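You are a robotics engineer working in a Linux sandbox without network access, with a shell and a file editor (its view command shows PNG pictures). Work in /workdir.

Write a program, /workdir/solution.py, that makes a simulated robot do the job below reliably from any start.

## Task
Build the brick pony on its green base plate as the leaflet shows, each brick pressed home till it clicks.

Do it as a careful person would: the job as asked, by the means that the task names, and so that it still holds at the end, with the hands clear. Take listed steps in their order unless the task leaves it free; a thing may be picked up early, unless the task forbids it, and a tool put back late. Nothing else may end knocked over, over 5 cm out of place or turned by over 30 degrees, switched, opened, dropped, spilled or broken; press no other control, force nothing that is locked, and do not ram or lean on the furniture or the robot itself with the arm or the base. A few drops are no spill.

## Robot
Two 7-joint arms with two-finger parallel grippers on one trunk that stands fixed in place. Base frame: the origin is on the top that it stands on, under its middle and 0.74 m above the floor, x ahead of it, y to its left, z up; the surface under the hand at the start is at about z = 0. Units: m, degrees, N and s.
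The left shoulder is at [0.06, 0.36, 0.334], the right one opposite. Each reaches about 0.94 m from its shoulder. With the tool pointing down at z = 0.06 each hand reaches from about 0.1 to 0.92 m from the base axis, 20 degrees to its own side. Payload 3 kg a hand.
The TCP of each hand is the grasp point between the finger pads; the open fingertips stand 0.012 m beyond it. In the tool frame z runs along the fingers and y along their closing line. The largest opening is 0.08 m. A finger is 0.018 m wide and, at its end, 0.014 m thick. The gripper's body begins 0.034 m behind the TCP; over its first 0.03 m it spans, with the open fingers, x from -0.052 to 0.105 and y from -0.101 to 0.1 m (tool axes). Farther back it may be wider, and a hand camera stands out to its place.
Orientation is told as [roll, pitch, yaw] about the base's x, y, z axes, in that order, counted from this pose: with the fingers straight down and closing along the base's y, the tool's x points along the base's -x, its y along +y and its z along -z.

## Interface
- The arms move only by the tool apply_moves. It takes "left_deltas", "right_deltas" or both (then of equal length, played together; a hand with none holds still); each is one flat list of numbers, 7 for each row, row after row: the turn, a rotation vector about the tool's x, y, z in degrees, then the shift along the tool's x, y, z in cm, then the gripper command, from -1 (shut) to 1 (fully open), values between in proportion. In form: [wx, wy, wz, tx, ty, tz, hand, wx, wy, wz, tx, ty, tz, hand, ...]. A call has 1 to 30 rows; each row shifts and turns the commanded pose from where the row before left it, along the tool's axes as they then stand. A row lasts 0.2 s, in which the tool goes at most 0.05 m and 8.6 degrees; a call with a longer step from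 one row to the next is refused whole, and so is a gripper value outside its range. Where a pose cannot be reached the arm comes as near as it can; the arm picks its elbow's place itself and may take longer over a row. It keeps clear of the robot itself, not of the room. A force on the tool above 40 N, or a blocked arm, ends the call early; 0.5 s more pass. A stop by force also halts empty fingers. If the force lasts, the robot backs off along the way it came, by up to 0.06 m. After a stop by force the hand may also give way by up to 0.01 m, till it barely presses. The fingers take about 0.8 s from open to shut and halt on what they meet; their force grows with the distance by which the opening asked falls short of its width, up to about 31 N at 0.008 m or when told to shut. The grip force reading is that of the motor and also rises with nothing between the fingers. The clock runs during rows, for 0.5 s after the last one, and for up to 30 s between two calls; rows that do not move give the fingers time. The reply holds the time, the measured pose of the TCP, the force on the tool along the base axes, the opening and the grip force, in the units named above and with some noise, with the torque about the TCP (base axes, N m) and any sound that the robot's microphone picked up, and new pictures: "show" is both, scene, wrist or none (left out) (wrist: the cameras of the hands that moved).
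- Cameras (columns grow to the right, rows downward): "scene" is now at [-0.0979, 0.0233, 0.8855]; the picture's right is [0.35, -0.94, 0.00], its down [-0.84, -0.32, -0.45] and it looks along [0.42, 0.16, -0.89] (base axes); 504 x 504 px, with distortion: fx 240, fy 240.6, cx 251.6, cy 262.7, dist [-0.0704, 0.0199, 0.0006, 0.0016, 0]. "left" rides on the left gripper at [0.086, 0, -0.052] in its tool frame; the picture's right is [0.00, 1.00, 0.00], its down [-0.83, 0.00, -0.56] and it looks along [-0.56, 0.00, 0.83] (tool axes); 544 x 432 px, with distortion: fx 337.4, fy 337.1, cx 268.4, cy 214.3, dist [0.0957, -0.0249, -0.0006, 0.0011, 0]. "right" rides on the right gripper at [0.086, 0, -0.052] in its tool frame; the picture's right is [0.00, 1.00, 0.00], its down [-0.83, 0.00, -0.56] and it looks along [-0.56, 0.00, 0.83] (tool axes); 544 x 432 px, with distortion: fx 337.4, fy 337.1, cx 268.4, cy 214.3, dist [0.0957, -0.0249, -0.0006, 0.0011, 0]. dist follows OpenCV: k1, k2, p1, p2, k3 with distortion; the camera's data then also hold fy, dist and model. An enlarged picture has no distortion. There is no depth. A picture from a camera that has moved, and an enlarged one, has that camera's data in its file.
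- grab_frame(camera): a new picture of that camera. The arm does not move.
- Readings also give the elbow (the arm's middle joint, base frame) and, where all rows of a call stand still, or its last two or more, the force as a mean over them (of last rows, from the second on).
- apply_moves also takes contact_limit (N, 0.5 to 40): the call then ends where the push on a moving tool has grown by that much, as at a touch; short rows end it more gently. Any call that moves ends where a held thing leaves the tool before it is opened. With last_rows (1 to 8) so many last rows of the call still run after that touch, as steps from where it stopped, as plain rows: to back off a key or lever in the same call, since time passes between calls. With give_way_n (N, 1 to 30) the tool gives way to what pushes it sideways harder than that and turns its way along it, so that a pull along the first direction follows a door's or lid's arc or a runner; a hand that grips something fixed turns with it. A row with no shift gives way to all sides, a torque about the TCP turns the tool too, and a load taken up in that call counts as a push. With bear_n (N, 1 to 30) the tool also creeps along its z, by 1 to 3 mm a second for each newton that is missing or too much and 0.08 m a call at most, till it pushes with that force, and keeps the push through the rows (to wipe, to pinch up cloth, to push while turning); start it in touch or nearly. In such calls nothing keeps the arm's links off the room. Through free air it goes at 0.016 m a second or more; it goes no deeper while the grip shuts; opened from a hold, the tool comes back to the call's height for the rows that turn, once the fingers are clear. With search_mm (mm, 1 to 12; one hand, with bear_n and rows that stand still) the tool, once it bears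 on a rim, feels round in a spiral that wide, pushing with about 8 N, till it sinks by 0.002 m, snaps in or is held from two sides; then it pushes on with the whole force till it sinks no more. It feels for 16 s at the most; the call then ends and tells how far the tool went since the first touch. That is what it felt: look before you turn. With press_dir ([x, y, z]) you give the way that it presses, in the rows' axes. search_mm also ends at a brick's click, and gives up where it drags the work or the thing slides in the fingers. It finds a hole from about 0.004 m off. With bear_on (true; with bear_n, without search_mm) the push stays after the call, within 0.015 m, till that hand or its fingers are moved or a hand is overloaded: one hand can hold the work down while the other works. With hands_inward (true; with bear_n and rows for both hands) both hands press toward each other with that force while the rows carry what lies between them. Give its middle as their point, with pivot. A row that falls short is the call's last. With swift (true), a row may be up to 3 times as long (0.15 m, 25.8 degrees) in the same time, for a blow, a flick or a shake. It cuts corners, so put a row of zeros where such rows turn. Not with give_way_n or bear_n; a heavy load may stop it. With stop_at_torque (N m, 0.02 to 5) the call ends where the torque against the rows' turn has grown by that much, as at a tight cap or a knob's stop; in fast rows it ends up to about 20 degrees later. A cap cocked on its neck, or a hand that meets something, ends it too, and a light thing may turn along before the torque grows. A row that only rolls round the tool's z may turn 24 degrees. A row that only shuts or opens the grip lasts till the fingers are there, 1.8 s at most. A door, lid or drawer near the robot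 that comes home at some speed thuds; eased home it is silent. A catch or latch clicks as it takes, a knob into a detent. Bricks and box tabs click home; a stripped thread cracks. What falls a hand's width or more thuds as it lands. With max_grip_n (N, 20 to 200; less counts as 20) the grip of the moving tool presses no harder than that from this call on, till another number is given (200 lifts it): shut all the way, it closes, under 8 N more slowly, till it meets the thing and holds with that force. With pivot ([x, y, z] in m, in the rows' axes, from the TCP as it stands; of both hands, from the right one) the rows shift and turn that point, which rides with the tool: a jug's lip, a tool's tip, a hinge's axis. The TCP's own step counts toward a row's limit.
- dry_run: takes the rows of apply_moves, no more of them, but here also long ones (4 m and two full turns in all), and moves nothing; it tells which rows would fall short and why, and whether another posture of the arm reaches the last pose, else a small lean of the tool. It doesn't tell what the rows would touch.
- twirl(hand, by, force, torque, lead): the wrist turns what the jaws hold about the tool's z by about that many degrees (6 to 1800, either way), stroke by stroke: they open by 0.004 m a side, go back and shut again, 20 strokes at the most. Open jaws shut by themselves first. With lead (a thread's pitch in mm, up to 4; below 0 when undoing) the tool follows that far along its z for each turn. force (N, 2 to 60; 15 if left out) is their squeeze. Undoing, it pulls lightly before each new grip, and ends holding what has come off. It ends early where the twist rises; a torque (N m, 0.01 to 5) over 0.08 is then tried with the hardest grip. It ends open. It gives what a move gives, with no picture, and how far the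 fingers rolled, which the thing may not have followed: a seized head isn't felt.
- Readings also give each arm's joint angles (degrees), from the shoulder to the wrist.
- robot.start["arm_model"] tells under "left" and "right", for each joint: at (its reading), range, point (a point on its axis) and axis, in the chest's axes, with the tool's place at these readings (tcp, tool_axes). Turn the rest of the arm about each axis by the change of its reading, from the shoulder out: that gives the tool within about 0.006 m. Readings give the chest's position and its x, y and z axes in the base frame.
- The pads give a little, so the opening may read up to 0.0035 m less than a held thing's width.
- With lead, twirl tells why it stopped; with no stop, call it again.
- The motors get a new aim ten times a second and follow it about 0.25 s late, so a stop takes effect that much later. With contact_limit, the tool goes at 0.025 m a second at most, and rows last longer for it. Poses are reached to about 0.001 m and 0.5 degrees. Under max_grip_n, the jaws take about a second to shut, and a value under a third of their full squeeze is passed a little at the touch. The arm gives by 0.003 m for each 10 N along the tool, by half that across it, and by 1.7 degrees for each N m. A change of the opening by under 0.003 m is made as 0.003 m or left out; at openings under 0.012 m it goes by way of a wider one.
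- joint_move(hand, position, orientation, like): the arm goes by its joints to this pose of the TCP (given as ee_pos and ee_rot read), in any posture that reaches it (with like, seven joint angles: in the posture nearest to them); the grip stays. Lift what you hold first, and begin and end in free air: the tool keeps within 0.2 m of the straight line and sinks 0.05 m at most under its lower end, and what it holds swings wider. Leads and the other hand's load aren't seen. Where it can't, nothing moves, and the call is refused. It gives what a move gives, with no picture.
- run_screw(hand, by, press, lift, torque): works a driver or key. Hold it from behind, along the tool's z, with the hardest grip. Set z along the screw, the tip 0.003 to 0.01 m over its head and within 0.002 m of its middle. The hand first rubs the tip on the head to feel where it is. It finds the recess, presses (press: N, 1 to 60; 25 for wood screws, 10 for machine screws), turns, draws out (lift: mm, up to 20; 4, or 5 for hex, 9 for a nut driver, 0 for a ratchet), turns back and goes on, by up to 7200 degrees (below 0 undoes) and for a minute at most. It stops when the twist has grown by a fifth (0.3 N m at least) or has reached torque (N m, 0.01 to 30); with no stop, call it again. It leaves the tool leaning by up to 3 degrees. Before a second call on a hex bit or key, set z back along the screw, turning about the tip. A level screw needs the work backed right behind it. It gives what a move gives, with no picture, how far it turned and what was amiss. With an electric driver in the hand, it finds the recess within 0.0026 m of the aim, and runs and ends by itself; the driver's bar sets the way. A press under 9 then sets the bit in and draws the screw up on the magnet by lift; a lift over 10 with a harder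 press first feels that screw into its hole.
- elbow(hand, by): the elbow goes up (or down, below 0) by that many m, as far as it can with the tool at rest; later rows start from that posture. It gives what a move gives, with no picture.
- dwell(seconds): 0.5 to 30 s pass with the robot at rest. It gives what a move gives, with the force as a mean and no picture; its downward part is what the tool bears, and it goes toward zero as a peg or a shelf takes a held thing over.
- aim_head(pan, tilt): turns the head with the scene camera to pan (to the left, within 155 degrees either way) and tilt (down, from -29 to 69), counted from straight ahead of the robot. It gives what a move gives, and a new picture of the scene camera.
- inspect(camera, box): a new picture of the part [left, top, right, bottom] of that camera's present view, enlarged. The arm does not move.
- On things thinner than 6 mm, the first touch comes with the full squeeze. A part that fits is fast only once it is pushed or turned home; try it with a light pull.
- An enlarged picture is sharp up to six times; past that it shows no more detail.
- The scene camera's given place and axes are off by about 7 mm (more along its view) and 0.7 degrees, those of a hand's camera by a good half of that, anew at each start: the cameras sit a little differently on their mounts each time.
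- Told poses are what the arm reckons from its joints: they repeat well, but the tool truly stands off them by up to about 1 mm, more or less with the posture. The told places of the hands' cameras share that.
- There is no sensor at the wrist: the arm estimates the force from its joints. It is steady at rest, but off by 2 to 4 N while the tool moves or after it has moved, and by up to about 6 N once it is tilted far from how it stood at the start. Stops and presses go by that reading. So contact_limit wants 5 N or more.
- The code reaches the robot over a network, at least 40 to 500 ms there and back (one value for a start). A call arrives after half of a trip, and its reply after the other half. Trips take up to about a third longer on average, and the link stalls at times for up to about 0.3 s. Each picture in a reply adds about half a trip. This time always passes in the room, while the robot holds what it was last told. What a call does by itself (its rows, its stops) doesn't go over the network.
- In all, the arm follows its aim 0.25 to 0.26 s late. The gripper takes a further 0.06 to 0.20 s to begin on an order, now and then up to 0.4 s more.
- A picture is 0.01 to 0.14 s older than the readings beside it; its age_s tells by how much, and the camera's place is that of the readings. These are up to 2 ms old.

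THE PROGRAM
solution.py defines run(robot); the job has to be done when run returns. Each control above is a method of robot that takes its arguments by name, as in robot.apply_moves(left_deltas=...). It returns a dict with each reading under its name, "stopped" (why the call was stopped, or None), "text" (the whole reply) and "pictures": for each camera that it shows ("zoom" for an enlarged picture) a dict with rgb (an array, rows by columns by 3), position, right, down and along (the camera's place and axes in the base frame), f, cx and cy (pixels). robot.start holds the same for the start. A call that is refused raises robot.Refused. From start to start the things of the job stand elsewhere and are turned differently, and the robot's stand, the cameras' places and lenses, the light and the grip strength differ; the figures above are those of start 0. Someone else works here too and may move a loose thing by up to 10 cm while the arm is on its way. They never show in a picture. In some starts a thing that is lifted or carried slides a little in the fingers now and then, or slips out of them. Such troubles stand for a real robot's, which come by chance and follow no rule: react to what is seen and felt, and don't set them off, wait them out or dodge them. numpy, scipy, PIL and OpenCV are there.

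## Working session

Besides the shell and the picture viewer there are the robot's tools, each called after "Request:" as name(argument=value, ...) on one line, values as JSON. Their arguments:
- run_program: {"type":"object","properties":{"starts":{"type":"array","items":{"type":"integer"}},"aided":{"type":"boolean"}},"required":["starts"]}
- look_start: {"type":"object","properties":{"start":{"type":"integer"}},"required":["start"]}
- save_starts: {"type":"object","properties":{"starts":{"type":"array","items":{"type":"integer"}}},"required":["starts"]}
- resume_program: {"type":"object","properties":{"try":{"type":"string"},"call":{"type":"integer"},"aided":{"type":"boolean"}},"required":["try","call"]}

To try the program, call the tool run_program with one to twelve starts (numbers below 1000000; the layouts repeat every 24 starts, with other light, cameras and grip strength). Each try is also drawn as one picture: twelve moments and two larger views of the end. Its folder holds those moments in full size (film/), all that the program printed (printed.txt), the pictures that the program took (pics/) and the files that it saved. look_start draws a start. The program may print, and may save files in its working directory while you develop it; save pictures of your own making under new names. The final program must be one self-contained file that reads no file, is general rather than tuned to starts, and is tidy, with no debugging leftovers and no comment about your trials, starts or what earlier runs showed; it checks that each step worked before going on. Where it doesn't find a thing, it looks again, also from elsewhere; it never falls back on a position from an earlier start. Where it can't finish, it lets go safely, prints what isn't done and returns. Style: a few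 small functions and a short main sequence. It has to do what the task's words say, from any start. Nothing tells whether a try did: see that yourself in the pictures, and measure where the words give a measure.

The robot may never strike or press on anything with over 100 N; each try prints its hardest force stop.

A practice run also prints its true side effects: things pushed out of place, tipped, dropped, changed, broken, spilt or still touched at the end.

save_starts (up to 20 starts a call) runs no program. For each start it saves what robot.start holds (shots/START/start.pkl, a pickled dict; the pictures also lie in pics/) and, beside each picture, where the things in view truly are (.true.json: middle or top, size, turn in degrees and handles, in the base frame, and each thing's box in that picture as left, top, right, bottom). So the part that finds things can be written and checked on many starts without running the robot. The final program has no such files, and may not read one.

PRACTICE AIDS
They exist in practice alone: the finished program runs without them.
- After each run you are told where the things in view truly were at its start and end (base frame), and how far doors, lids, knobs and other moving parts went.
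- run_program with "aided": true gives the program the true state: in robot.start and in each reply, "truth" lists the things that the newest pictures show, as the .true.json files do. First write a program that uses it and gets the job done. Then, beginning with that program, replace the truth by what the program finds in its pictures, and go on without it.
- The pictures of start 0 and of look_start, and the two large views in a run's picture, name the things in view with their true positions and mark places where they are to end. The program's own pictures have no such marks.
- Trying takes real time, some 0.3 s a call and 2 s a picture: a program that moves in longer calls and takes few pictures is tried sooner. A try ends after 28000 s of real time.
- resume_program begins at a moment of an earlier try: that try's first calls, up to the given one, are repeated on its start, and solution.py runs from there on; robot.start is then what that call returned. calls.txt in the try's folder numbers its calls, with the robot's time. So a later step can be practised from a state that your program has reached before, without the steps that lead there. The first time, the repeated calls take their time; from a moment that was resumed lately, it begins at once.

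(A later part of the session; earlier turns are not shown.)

View /workdir/v/show.png

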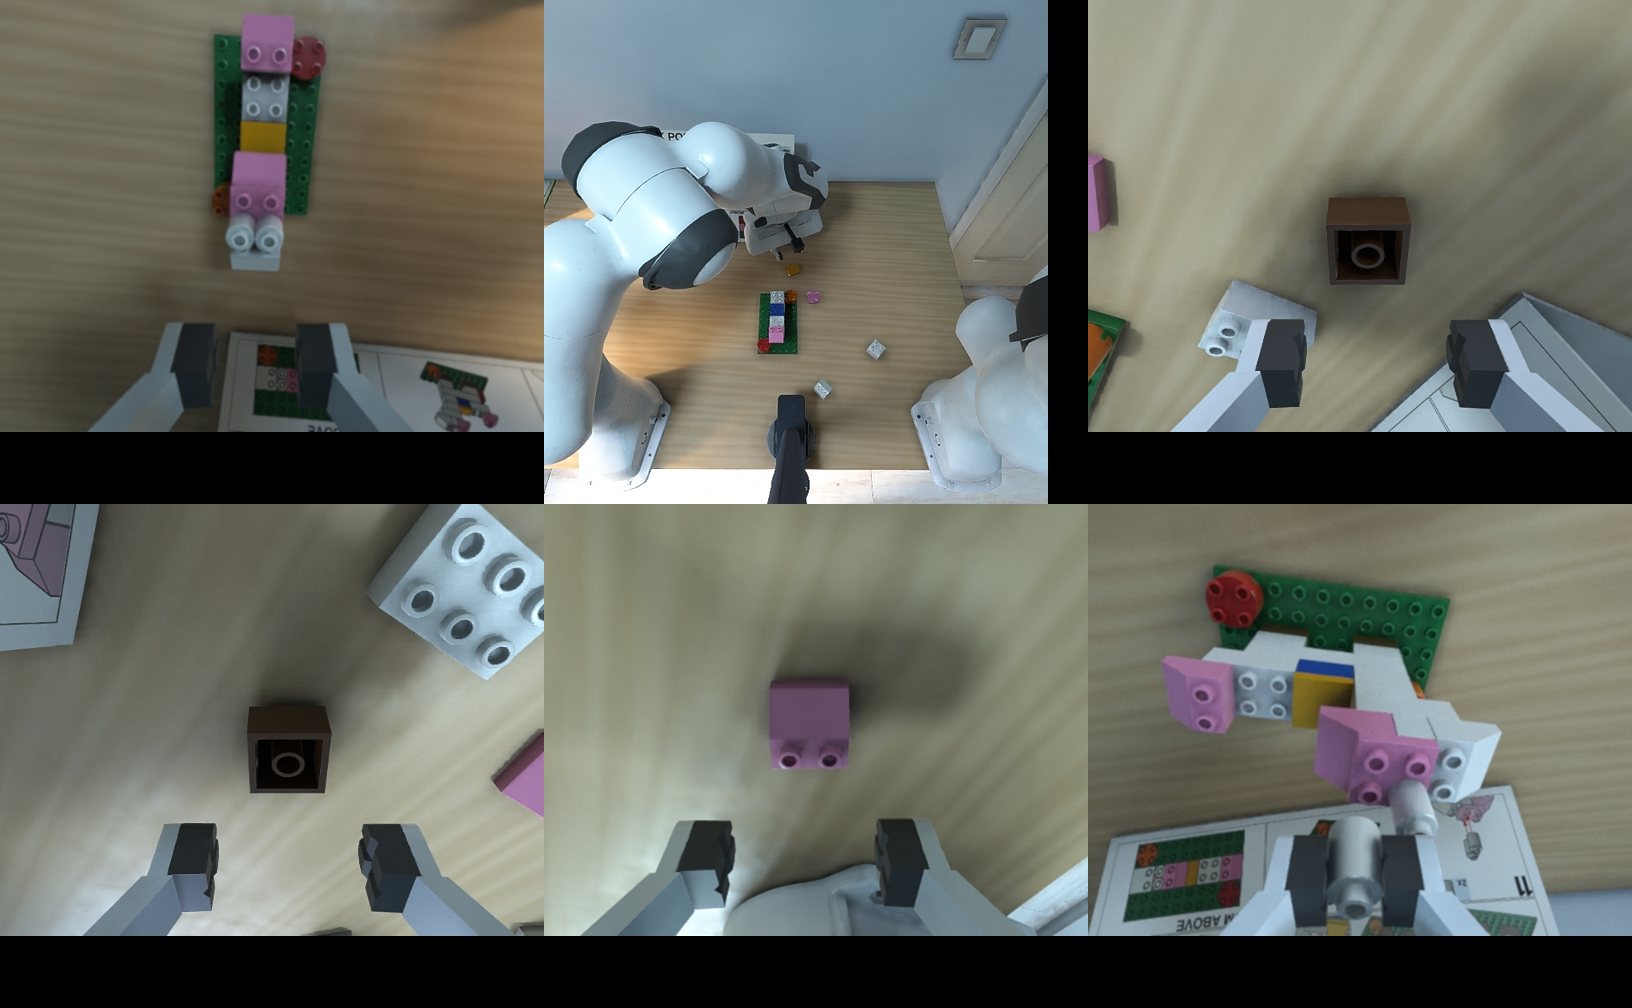

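```bash
cd /workdir && ls && wc -l p_*.py && cat p_arm.py p_plan.py
```

```text
a.txt
b.txt
build.sh
dbg.py
det.pkl
e1.py
e2.py
e3.py
exp_common.py
fake.py
finger.pkl
kin.py
layouts.pkl
leaf.pkl
maps.py
mot.py
old19
p_arm.py
p_bench.py
p_debug.py
p_find.py
p_leaf.py
p_look.py
p_plan.py
p_task.py
p_vision.py
pics
rect.py
runs
shots
show.py
solution.py
start0
t1.py
t10.py
t11.py
t12.py
t13.py
t14.py
t15.py
t16.py
t17.py
t18.py
t19.py
t2.py
t20.py
t21.py
t22.py
t23.py
t24.py
t25.py
t26.py
t27.py
t28.py
t3.py
t4.py
t5.py
t6.py
t7.py
t8.py
t9.py
tools.py
v
  145 p_arm.py
  114 p_bench.py
   15 p_debug.py
  113 p_find.py
   34 p_leaf.py
  151 p_look.py
   97 p_plan.py
  410 p_task.py
  258 p_vision.py
 1337 total


# ---------------------------------------------------------------- the arms
# A hand's frame is the one its readings tell: z runs up the fingers, y across them, and the camera rides at -x.

TO_TOOL = np.array([-1, 1, -1])
STILL = [0.0] * 6


class Trouble(Exception):
    """Something did not go as planned; the step is planned anew."""


def row(change):
    return [*np.degrees(change[3:]) * TO_TOOL, *change[:3] * 100 * TO_TOOL]


class Chain:
    """The kinematics of one arm, for many postures at once."""

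    def __init__(self, start, side):
        model = start["arm_model"][side]
        axes, chest = np.array(start["chest axes"]), np.array(start["chest position"])
        self.zero, self.limits = np.radians(model["at"]), np.radians(model["range"]).T
        self.points, self.axes = model["point"] @ axes + chest, model["axis"] @ axes
        self.hand = pose(model["tcp"] @ axes + chest)
        self.hand[:3, :3] = Rotation.from_matrix((model["tool_axes"] @ axes).T * TO_TOOL).as_matrix()

    def forward(self, joints):
        """The hand's poses, and a point on each joint's axis with that axis."""
        R, shift, points, axes = np.eye(3)[None], np.zeros((len(joints), 3)), [], []
        for point, axis, turn in zip(self.points, self.axes, (joints - self.zero).T[..., None, None]):
            points.append(R @ point + shift)
            cross = np.cross(np.eye(3), axis / norm(axis))
            R = R @ (np.eye(3) + np.sin(turn) * cross + (1 - np.cos(turn)) * (cross @ cross))
            axes.append(R @ axis)
            shift = points[-1] - R @ point
        hands = np.tile(np.eye(4), (len(joints), 1, 1))
        hands[:, :3, :3], hands[:, :3, 3] = R, shift
        return hands @ self.hand, np.stack(points, 1), np.stack(axes, 1)

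    def solve(self, goals, joints, rounds=20):
        """Postures near these that bring the hand to the goals, and by how much each misses."""
        for _ in range(rounds):
            hands, points, axes = self.forward(joints)
            turn = np.cross(hands[:, :3, :3], goals[..., :3, :3], axis=-2).sum(-1) / 2
            miss = np.c_[goals[..., :3, 3] - hands[:, :3, 3], 0.3 * turn]
            J = np.concatenate([np.cross(axes, hands[:, None, :3, 3] - points), 0.3 * axes], 2)
            step = (J @ np.linalg.solve(J.transpose(0, 2, 1) @ J + 1e-4 * np.eye(6), miss[..., None]))[..., 0]
            joints = np.clip(joints + step / np.maximum(1, abs(step).max(1, keepdims=True) / 0.4),
                             self.limits[0] + 0.08, self.limits[1] - 0.08)
        return joints, abs(hands - goals).max((1, 2))


class Arm:
    def __init__(self, robot, side, sounds):
        self.robot, self.side, self.sounds, self.chain = robot, side, sounds, Chain(robot.start, side)
        self.sign = 1 if side == "left" else -1
        self.read(robot.start)
        self.opening, self.load, self.parked = self.gap, None, False
        self.camera = inv(self.pose) @ camera_of(robot.start["pictures"][side])

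    def read(self, reply):
        told = {key[len(self.side) + 1:]: value for key, value in reply.items() if key.startswith(self.side)}
        self.pose, self.joints = pose(told["ee_pos"], *told["ee_rot"][::-1]), np.radians(told["joint angles"])
        self.gap, self.force = told["finger_gap"], np.array(told.get("mean force", told["force"]))
        self.sounds.update(re.findall("click|pop", "".join(re.findall("heard:.*", reply["text"]))))
        self.t = reply["t"]  #DBG
        if reply["stopped"] or "heard" in reply["text"]: log("told", extra(reply))
        return reply

    def bearing(self, points):
        """The direction from the shoulder, in degrees."""
        x, y, _ = (points - self.chain.points[0]).T
        return np.degrees(np.arctan2(y, x))

    def natural(self, hands, swing=0):
        """Rough postures for these poses of the hand, with the elbow up or swung to a side."""
        bearing = self.bearing(hands[:, :3, 3] + 0.2 * hands[:, :3, 2])
        yaw = np.degrees(np.arctan2(-hands[:, 0, 1], hands[:, 1, 1]))
        joints = np.tile([swing, 25.0, -swing, 130, 0, 30, 0], (len(hands), 1))
        joints[:, 0] -= self.sign * bearing
        joints[:, 6] = (self.sign * (yaw - bearing) + 225) % 360 - 225
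        return np.radians(joints)

    def rows(self, way, stride=0.04):
        """The rows that lead from the present pose through these poses. Near the table the hand sinks slowly."""
        rows = []
        for start, goal in zip([self.pose] + list(way), way):
            change = twist(inv(start) @ goal)
            sink = (start[2, 3] - goal[2, 3]) * (goal[2, 3] < 0.24)
            count = int(np.ceil(max(1, norm(change[:3]) / stride, np.degrees(norm(change[3:])) / 8, sink / 0.009)))
            rows += [row(twist(inv(nudge(change * i / count)) @ nudge(change * (i + 1) / count))) for i in range(count)]
        return rows

    def deltas(self, rows):
        return {self.side + "_deltas": [float(value) for each in rows for value in [*each, min(self.opening / 0.04 - 1, 1)]]}

    def send(self, rows, **options):
        for first in range(0, len(rows), 30):
            reply = self.read(self.robot.apply_moves(**self.deltas(rows[first:first + 30]), **options))
            if reply["stopped"]:
                break
        return reply

    def can_follow(self, way):
        rows = [row(twist(inv(a) @ b)) for a, b in zip([self.pose] + list(way), way)]
        text = self.robot.dry_run(**self.deltas(rows))["text"]
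        if "fall short" in text: log("dry", text[:250])
        return "fall short" not in text

    def move(self, *way, stride=0.04):
        """Go through these poses and come to rest at the last."""
        for poses in (way, way[-1:], way[-1:]):
            stopped = self.send(self.rows(poses, stride) + [STILL])["stopped"]
            miss = twist(inv(self.pose) @ way[-1])
            if stopped:
                break
            if norm(miss[:3]) < 0.003 and norm(miss[3:]) < 0.02:
                return
            log("short", mm(inv(self.pose) @ way[-1]), self.force)
        raise Trouble(f"the {self.side} hand did not get to its place: {stopped}")

    def shift(self, offset, turn=0.0):
        """Shift the hand's aim along the base axes and turn it about the upright, leaving its tilt alone."""
        return self.send([row(np.r_[offset @ self.pose[:3, :3], np.radians(turn) * self.pose[2, :3]]), STILL])

    def grip(self, opening):
        self.opening = opening
        self.send([STILL])

    def jump(self, goal, joints):
        angles = Rotation.from_matrix(goal[:3, :3]).as_euler("xyz", degrees=True)
        try:
            self.read(self.robot.joint_move(hand=self.side, position=goal[:3, 3].tolist(), orientation=angles.tolist(),
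                                            like=np.degrees(joints).tolist()))
        except self.robot.Refused as refusal:
            raise Trouble(refusal)

    def look(self):
        picture, = self.robot.grab_frame(camera=self.side)["pictures"].values()
        parts = [prism(np.array([0, sign * (self.gap / 2 + y), z]), 0.0105, half, height) @ inv(self.pose)
                 for sign in (-1, 1) for y, z, half, height in ((0.0075, -0.013, 0.0075, 0.022), (0.018, 0.005, 0.012, 0.035))]
        keep(picture, self)  #DBG
        return View(picture, self.pose @ self.camera, parts)


# ---------------------------------------------------------------- the leaflet's steps

@dataclass(eq=False)
class Step:
    colour: str
    shape: str
    slot: np.ndarray
    studs: int
    hold: float


def step(colour, shape, column, row, level, studs=4, hold=0.0, turn=0):
    """Column and row are those of the piece's middle; hold shifts the grip along it, over the studs that take it."""
    return Step(colour, shape, pose(((column - 4.5) * PITCH, (row - 2.5) * PITCH, FLAT + level * BRICK), turn), studs, hold)


STEPS = [step("red", "round", 0.5, 4.5, 0), step("orange", "round", 8.5, 0.5, 0),
         step("brown", "2x2", 2.5, 2.5, 0), step("brown", "2x2", 6.5, 2.5, 0),
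         step("white", "2x2", 2.5, 2.5, 1), step("white", "2x2", 6.5, 2.5, 1),
         step("white", "2x6", 4.5, 2.5, 2, studs=8),
         step("white", "2x3", 2, 2.5, 3, hold=0.007), step("blue", "2x2", 4.5, 2.5, 3), step("white", "2x2", 6.5, 2.5, 3),
         step("pink", "slope", 0.5, 2.5, 4, studs=2, hold=-0.006, turn=180), step("yellow", "tile", 4.5, 2.5, 4),
         step("white", "2x2", 6.5, 2.5, 4),
         step("white", "2x3", 7, 2.5, 5, hold=-0.007),
         step("white", "1x2", 7, 2.5, 6, studs=2), step("pink", "slope", 5.5, 2.5, 6, studs=2, hold=-0.006, turn=180),
         step("white", "slope", 8.5, 2.5, 6, studs=2, hold=-0.006),
         step("pink", "plate", 6.5, 2.5, 7),
         step("white", "peg", 7, 2, 7 + 1 / 3, studs=1), step("white", "peg", 7, 3, 7 + 1 / 3, studs=1)]


# ---------------------------------------------------------------- reach and clearance

def post(x, y, radius, height):
    return prism(np.array([x, y, 0]), radius, radius, height, True)


# Balls (x, y, z, radius) that cover the hand: its body, the camera, the box across from it and the flange.
HAND = np.array([(0, y, z, 0.021) for y in np.linspace(-0.083, 0.083, 7) for z in (0.054, 0.088)]
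                + [(x, y, 0.038, 0.004) for x in (-0.014, 0.014) for y in np.linspace(-0.095, 0.095, 11)]
                + [(-0.096, 0, 0.066, 0.019), (-0.06, 0, 0.083, 0.012), (0.036, 0, 0.062, 0.021)]
                + [(0.05, y, z, 0.002) for y in (-0.016, 0, 0.016) for z in (0.046, 0.078)]
                + [(0, 0, z, 0.047) for z in (0.14, 0.18, 0.22)] + [(0, y, 0.135, 0.028) for y in (-0.065, 0.075)])
FIXTURES = [post(0, 0, 0.05, 0.05), post(0, 0, 0.042, 0.13), post(0, 0, 0.022, 1.0)] + [
    solid for y in (-0.36, 0.36) for solid in (post(0.06, y, 0.06, 0.39), post(0.06, y, 0.072, 0.05),
                                               prism(np.array([-0.02, y, 0]), 0.075, 0.075, 0.1),
                                               prism(np.array([-0.015, y, 0]), 0.08, 0.095, 0.02))]
WALL = prism(np.array([1.0, 0, 0]), 0.28, 2, 2)
COLUMNS = [post(0.06, y, 0.1, 0.39) for y in (-0.36, 0.36)]


def fingers(opening):
    outline = [(0, -0.011), (0.007, -0.011), (0.013, -0.011), (0, 0), (0.014, 0), (0.016, 0.012), (0.025, 0.025)]
    return np.array([(x, sign * (opening / 2 + y), z, 0.001) for x in (-0.008, 0, 0.008) for sign in (-1, 1) for y, z in outline])


def placed(hands, balls):
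    centres = balls[:, :3] @ hands[:, :3, :3].transpose(0, 2, 1) + hands[:, None, :3, 3]
    return np.dstack([centres, np.tile(balls[:, 3], (len(hands), 1))])


def room(balls, solids):
    """For each set of balls, the least gap to any of the solids."""
    gaps = np.ones(balls.shape[:2])
    for planes in solids:
        gaps = np.minimum(gaps, (balls[..., :3] @ planes[:, :3].T + planes[:, 3]).max(2) - balls[..., 3])
    return gaps.min(1)


def apart(balls, others):
    gaps = norm(balls[:, :, None, :3] - others[:, None, :, :3], axis=3) - balls[:, :, None, 3] - others[:, None, :, 3]
    return gaps.min((1, 2))


def arm_balls(chain, joints):
    """Balls that cover the arm, from the shoulder (the first three) to the hand."""
    hands, points, axes = chain.forward(joints)
    shoulder, elbow, wrist = points[:, 1], points[:, 3], points[:, 5]
    centres = [shoulder + t * axes[:, 1] for t in (-0.065, 0, 0.065)] + [elbow + t * axes[:, 3] for t in (-0.055, 0.055)]
    centres += [shoulder + t * (points[:, 2] - shoulder) for t in (0.35, 0.7)]
    centres += [wrist + t * axes[:, 4] * np.sign(((elbow - wrist) * axes[:, 4]).sum(1))[:, None] for t in (0.3, 0.22, 0.14, 0.07)]
    centres += [wrist, wrist + 0.065 * axes[:, 5], wrist - 0.065 * axes[:, 5]]
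    links = np.dstack([np.stack(centres, 1), np.full((len(joints), len(centres)), 0.055)])
    return np.concatenate([links, placed(hands, HAND)], 1)


def solid(shape, T):
    """A piece with its studs as one solid."""
    form, nx, ny, height = SHAPES[shape]
    return prism(np.zeros(3), nx * PITCH / 2, ny * PITCH / 2, height + STUD_H * (form != "tile"), form == "round") @ inv(T)


def corners(shape, T):
    """Points on a piece's outline and its middle, as balls."""
    points = apply(T, np.r_[MODELS[shape].points[::4], [[0, 0, SHAPES[shape].height / 2]]])
    return np.c_[points, np.zeros(len(points))]
```

```bash
cd /workdir && cat p_bench.py p_look.py p_debug.py
```

```text
# ---------------------------------------------------------------- the bench and the ways across it

def backed(hands, distance=0.05):
    return hands @ pose((0, 0, distance))


def raised(hands, height):
    return pose((0, 0, height)) @ hands


class Bench:
    """What is known of the work: the leaflet, the plate, the steps done and the loose pieces."""

    def __init__(self, robot):
        self.robot, self.sounds = robot, Counter()
        self.arms = [Arm(robot, side, self.sounds) for side in ("left", "right")]
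        self.leaflet, self.scene_error = None, np.eye(4)
        self.plate, self.plate_known = None, False
        self.done, self.loose, self.failed, self.at_rest = [], [], [], {}
        for arm in self.arms:
            parked = self.parking(arm)[None]
            self.at_rest[arm.sign] = arm_balls(arm.chain, arm.chain.solve(parked, arm.natural(parked))[0])

    @property
    def upright(self):
        """The wall and the leaflet, or all the room that it may take up."""
        return [WALL, prism(np.array([0.65, 0, 0]), 0.2, 0.9, 0.25) if self.leaflet is None else LEAFLET.solids[0] @ inv(self.leaflet)]

    def unclicked(self):
        """How many joints of the steps done have not been heard to click, or have popped since."""
        return len(self.done) + self.sounds["pop"] - self.sounds["click"]

    def pony(self):
        return joined([MODELS["base"]] + [moved(MODELS[step.shape], step.slot) for step in self.done])

    def things(self, but=None, steps=None):
        """The solids of the loose pieces, the plate and the steps done, or those given."""
        parts = [(piece.shape, piece.pose) for piece in self.loose if piece is not but]
        if self.plate is not None:
            parts += [("base", self.plate)] + [(step.shape, self.plate @ step.slot) for step in steps or self.done]
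        return [solid(*part) for part in parts]

    def parking(self, arm):
        return pose((0.15, arm.sign * 0.7, 0.38), arm.sign * 75)

    def slack(self, arm, joints, things, opening, load=np.zeros((0, 4))):
        """How much more room than it needs the arm has in each posture, with the other arm parked."""
        balls = arm_balls(arm.chain, joints)
        outer = np.concatenate([balls[:, 7:], placed(arm.chain.forward(joints)[0], np.r_[fingers(opening), load])], 1)
        return np.min([room(outer, FIXTURES) - 0.004, room(outer, self.upright) - 0.012, room(outer[:, 4:], things) - 0.002,
                       room(balls[:, 7:], COLUMNS), apart(balls[:, 11:], balls[:, :3]) - 0.025,
                       np.sign((balls[..., 2] - balls[..., 3]).min(1) - 0.002), apart(balls, self.at_rest[-arm.sign]) - 0.05], 0)

    def reach(self, arm, hands, things=(), opening=0.04, back=(0.05, 0.02, 0)):
        """For each pose of the hand: the least slack on the way in to it, and the posture where that way begins."""
        best, postures = np.full(len(hands), -1.0), arm.natural(hands)
        for swing in (0, 35, -35):
            todo = np.flatnonzero(best < 0)
            if not len(todo):
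                break
            seed = arm.natural(hands[todo], swing)
            joints, slack, way = seed, np.ones(len(todo)), []
            for distance in back:
                joints, miss = arm.chain.solve(backed(hands[todo], distance), joints, 8 if way else 20)
                easy = (miss < 0.001) & (abs(joints - seed)[:, [2, 4, 6]] < 1.1).all(1) & (joints[:, 3] > 0.75)
                slack[~easy] = -1
                if (slack >= 0).any():
                    slack[slack >= 0] = np.minimum(slack[slack >= 0], self.slack(arm, joints[slack >= 0], things, opening))
                way.append(joints)
            best[todo], postures[todo] = slack * (0.5 if swing else 1), way[0]
        return best, postures

    def route(self, arm, joints, height):
        """Postures that rise to that height, swing over and come down to the given posture."""
        level = np.linspace(arm.joints, joints, int(np.clip(abs(joints - arm.joints).max() / 0.12, 4, 20)))
        hands = arm.chain.forward(level)[0]
        hands[:, 2, 3] = np.maximum(hands[:, 2, 3], height)
        hands[:, 0, 3] -= np.maximum(0, backed(hands, 0.25)[:, 0, 3] - 0.58)
        level = arm.chain.solve(hands, level)[0]
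        return np.r_[np.linspace(arm.joints, level[0], 5)[1:], level, np.linspace(level[-1], joints, 5)]

    def travel(self, arm, goal, joints=None):
        """Take the hand to a pose, over whatever is in the way."""
        for other in self.arms:
            if other is not arm and not other.parked:
                self.park(other)
        self.fly(arm, goal, joints)

    def park(self, arm):
        self.fly(arm, self.parking(arm))
        arm.parked = True

    def fly(self, arm, goal, joints=None):
        if joints is None:
            joints = arm.chain.solve(goal[None], arm.natural(goal[None]))[0][0]
        load = corners(arm.load.shape, arm.load.pose) if arm.load else np.zeros((0, 4))
        things, arm.parked = self.things(), False
        ends = self.slack(arm, np.array([arm.joints, joints]), things, arm.gap, load).min()
        swollen = [planes - [0, 0, 0, 0.015] for planes in things] + [self.upright[1] - [0, 0, 0, 0.025]]
        routes = [self.route(arm, joints, height) for height in np.arange(0.07 if self.plate_known else 0.23, 0.36, 0.04)]
        slacks = [min(self.slack(arm, route, things, arm.gap, load).min(), self.slack(arm, route[4:-5], swollen, arm.gap, load).min())
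                  for route in routes]
        route = routes[np.argmax(np.minimum(slacks, min(0.01, ends - 0.002)))]
        way = list(arm.chain.forward(route[:-1])[0]) + [goal]
        if max(slacks) < 0: log("fly", arm.side, mm(goal), "h", np.argmax(np.minimum(slacks, min(0.01, ends - 0.002))), "slack %.3f ends %.3f" % (max(slacks), ends))
        if not arm.can_follow(way):
            high = routes[-1][[3, -5]]
            start, end = arm.chain.forward(high)[0]
            arm.move(start)
            arm.jump(end, high[1])
            way = [goal]
        arm.move(*way)


# ---------------------------------------------------------------- looking

# Where each hand looks from: bearing, distance from its shoulder and lean, for the left arm.
OUTLOOKS = ((80, 0.31, 38), (32, 0.38, 36), (-8, 0.32, 40), (-36, 0.49, 34), (-66, 0.34, 38))


def within_reach(bench, arm, hands, margin=0.0):
    """Of these poses, those that the open hand can take, each as (arm, pose, posture)."""
    slack, joints = bench.reach(arm, np.array(hands), bench.things(), 0.08, (0,))
    return [(arm, hand, posture) for hand, posture, spare in zip(hands, joints, slack) if spare > margin]


def outlooks(bench, arm, attempt):
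    """Poses from which a hand's camera sees its half of the table; each attempt has others."""
    turn, back = ((0, 0), (-18, 0.03), (16, -0.02), (-8, -0.04), (7, 0.06))[attempt]
    foot = arm.chain.points[0] * [1, 1, 0]
    return within_reach(bench, arm, [pose(foot, arm.sign * (bearing + turn)) @ pose((distance - back, 0, 0.27), 0, lean + 100 * back)
                                     for bearing, distance, lean in OUTLOOKS])


def look_from(bench, arm, hand, joints):
    bench.travel(arm, hand, joints)
    return arm.look()


def close_looks(bench, point, distance):
    """Views of a point from near by, one after the other."""
    for arm in sorted(bench.arms, key=lambda arm: arm.parked):
        hands = [pose(point, arm.bearing(point) + turn, lean) @ pose((-0.025, 0, distance))
                 for lean in (15, 30, 45, 0) for turn in (0, 60, -60)]
        for outlook in within_reach(bench, arm, hands, 0.01)[:2]:
            yield look_from(bench, *outlook)


def overlap(a, b):
    return min(room(corners(one.shape, one.pose)[None], [solid(two.shape, two.pose)])[0] for one, two in ((a, b), (b, a))) < -0.002


def merged(pieces):
    """Of sightings that cover each other, the best."""
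    kept = []
    for piece in sorted(pieces, key=lambda piece: -piece.score):
        if not any(overlap(piece, other) for other in kept):
            kept.append(piece)
    return kept


def alike(piece):
    """The poses that a piece cannot be told from."""
    return [piece.pose @ pose(yaw=turn) for turn in range(0, 360, 30 if piece.shape == "peg" else symmetry(SHAPES[piece.shape]))]


def level(T):
    return pose(T[:3, 3] * [1, 1, 0], yaw_of(T))


def calibrate(arm, views):
    """Find how the hand's camera sits on its mount from where it shows the finger pads, and put the views right."""
    guesses, fits = [pose((0, 0, 0.002 * z)) for z in (0, 1, -1, 2, -2, 3, -3, 4, -4)], []
    for view in views:
        in_hand = copy.copy(view)
        in_hand.camera, in_hand.blockers = arm.camera, []
        fits.append(track(in_hand, pads_model(arm.gap), guesses, 0.012, slack=np.repeat([1, 0.002], 3)))
    log("pads", arm.side, [(mm(T), round(float(shown), 2)) for T, shown in fits if T is not None])
    fits = [twist(T) for T, shown in fits if shown > 0.6]
    if not fits:
        raise Trouble(f"the {arm.side} camera does not show its fingers")
    told, arm.camera = arm.camera, inv(nudge(np.median(fits, 0))) @ arm.camera
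    for view in views:
        view.camera = view.camera @ inv(told) @ arm.camera


def missing(bench):
    """The colours and shapes of the pieces still to be built in whose place is not known."""
    needed = Counter((step.colour, step.shape) for step in STEPS[len(bench.done):])
    return needed - Counter((piece.colour, piece.shape) for piece in bench.loose)


def note_plate(bench, view):
    """Take the plate's pose from a view, if it shows; of its two ways round, the one that the pony has."""
    for ways in plate_guesses(view):
        if bench.plate is not None:
            ways.sort(key=lambda T: abs(yaw_of(inv(bench.plate) @ T)))
        same, flipped = (track(view, bench.pony(), [T], 0.026, range(-8, 9, 2), NEARLY_FLAT) for T in ways)
        T, shown = flipped if flipped[1] > same[1] + 0.04 and bench.done else same
        log("plate seen", T is not None and mm(T), same[1], flipped[1])
        if shown > 0.45:
            bench.plate, bench.plate_known = level(T), True
            return True


def note(bench, view):
    if not bench.plate_known:
        note_plate(bench, view)
    view.blockers += bench.things()[len(bench.loose):]
    bench.loose = merged(bench.loose + detect(view))


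def look_round(bench, near, enough, arms):
    """Look over the table, beginning near that point, till enough is known."""
    for attempt in range(5):
        ahead = [outlook for arm in arms if not enough() for outlook in outlooks(bench, arm, attempt)]
        for outlook in sorted(ahead, key=lambda outlook: (outlook[0].parked, norm(outlook[1][:2, 3] - near[:2]))):
            if not enough():
                log("missing", dict(missing(bench)), bench.plate_known)
                note(bench, look_from(bench, *outlook))


def find_plate(bench, near, arms):
    """Look round for the plate if its place is not known, then take its exact pose from near by."""
    look_round(bench, near, lambda: bench.plate_known, arms)
    if not bench.plate_known:
        raise Trouble("the base plate is nowhere to be seen")
    top = bench.done[-1].slot[2, 3] if bench.done else 0
    any(note_plate(bench, view) for view in close_looks(bench, bench.plate[:3, 3], 0.11 + top))


def scene_picture(bench):
    picture, = bench.robot.inspect(camera="scene", box=[100, 110, 404, 414])["pictures"].values()
    keep(picture)  #DBG
    return picture


def note_leaflet(bench, picture, known=None):
    unprinted = dict(picture, rgb=cv2.morphologyEx(picture["rgb"], cv2.MORPH_CLOSE, np.ones((5, 5))))
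    bench.leaflet = find_leaflet(View(unprinted, bench.scene_error @ camera_of(picture)), known)
    if bench.leaflet is not known: log("LEAFLET", mm(bench.leaflet))


def survey(bench):
    """Find the leaflet, the plate and the loose pieces, and how the three cameras truly sit."""
    for arm in bench.arms:
        bench.park(arm)
    bench.robot.aim_head(pan=0, tilt=58)
    picture, middle = scene_picture(bench), pose((0.3, 0, 0))
    note_leaflet(bench, picture)
    for arm in bench.arms:
        views = [look_from(bench, *outlook) for outlook in outlooks(bench, arm, 0)]
        calibrate(arm, views)
        for view in views:
            note(bench, view)
    find_plate(bench, middle[:3, 3], bench.arms)
    look_round(bench, middle[:3, 3], lambda: not missing(bench), bench.arms)
    log("loose", len(bench.loose), [(p.colour, p.shape, int(p.score)) for p in bench.loose])
    parts = [("base", bench.plate)] + [(piece.shape, piece.pose) for piece in bench.loose]
    spread = joined([moved(MODELS[shape], inv(middle) @ T) for shape, T in parts])
    bench.scene_error = middle @ inv(search(View(picture, camera_of(picture)), spread, middle, 0.032, np.arange(-1.5, 2, 0.5), step=0.002))
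    note_leaflet(bench, picture)
    return True


import pickle, time
np.set_printoptions(suppress=True, linewidth=170, precision=2)
KEPT, BENCH = [], []
def mm(T): return np.r_[T[:3, 3] * 1000, Rotation.from_matrix(T[:3, :3]).as_euler('xyz', degrees=True)]
def log(*a): print("[%d %.0f]" % (len(KEPT), max(a.t for a in BENCH[0].arms) if BENCH else 0), *a, flush=True)
def keep(picture, arm=None):
    b = BENCH[0] if BENCH else None
    KEPT.append(1)
    d = dict(picture=picture)
    if arm: d.update(side=arm.side, pose=arm.pose, gap=arm.gap, camera=arm.camera, load=arm.load and (arm.load.shape, arm.load.pose))
    if b: d.update(plate=b.plate, done=[STEPS.index(s) for s in b.done], loose=[(p.colour, p.shape, p.pose, p.score) for p in b.loose], leaflet=b.leaflet)
    pickle.dump(d, open("k%03d.pkl" % len(KEPT), "wb"))
def extra(r): return [l for l in r['text'].split('\n') if not l.startswith(('t:', 'left_', 'right_', 'chest', 'head', 'left joints', 'right joints', 'stops so'))]
```

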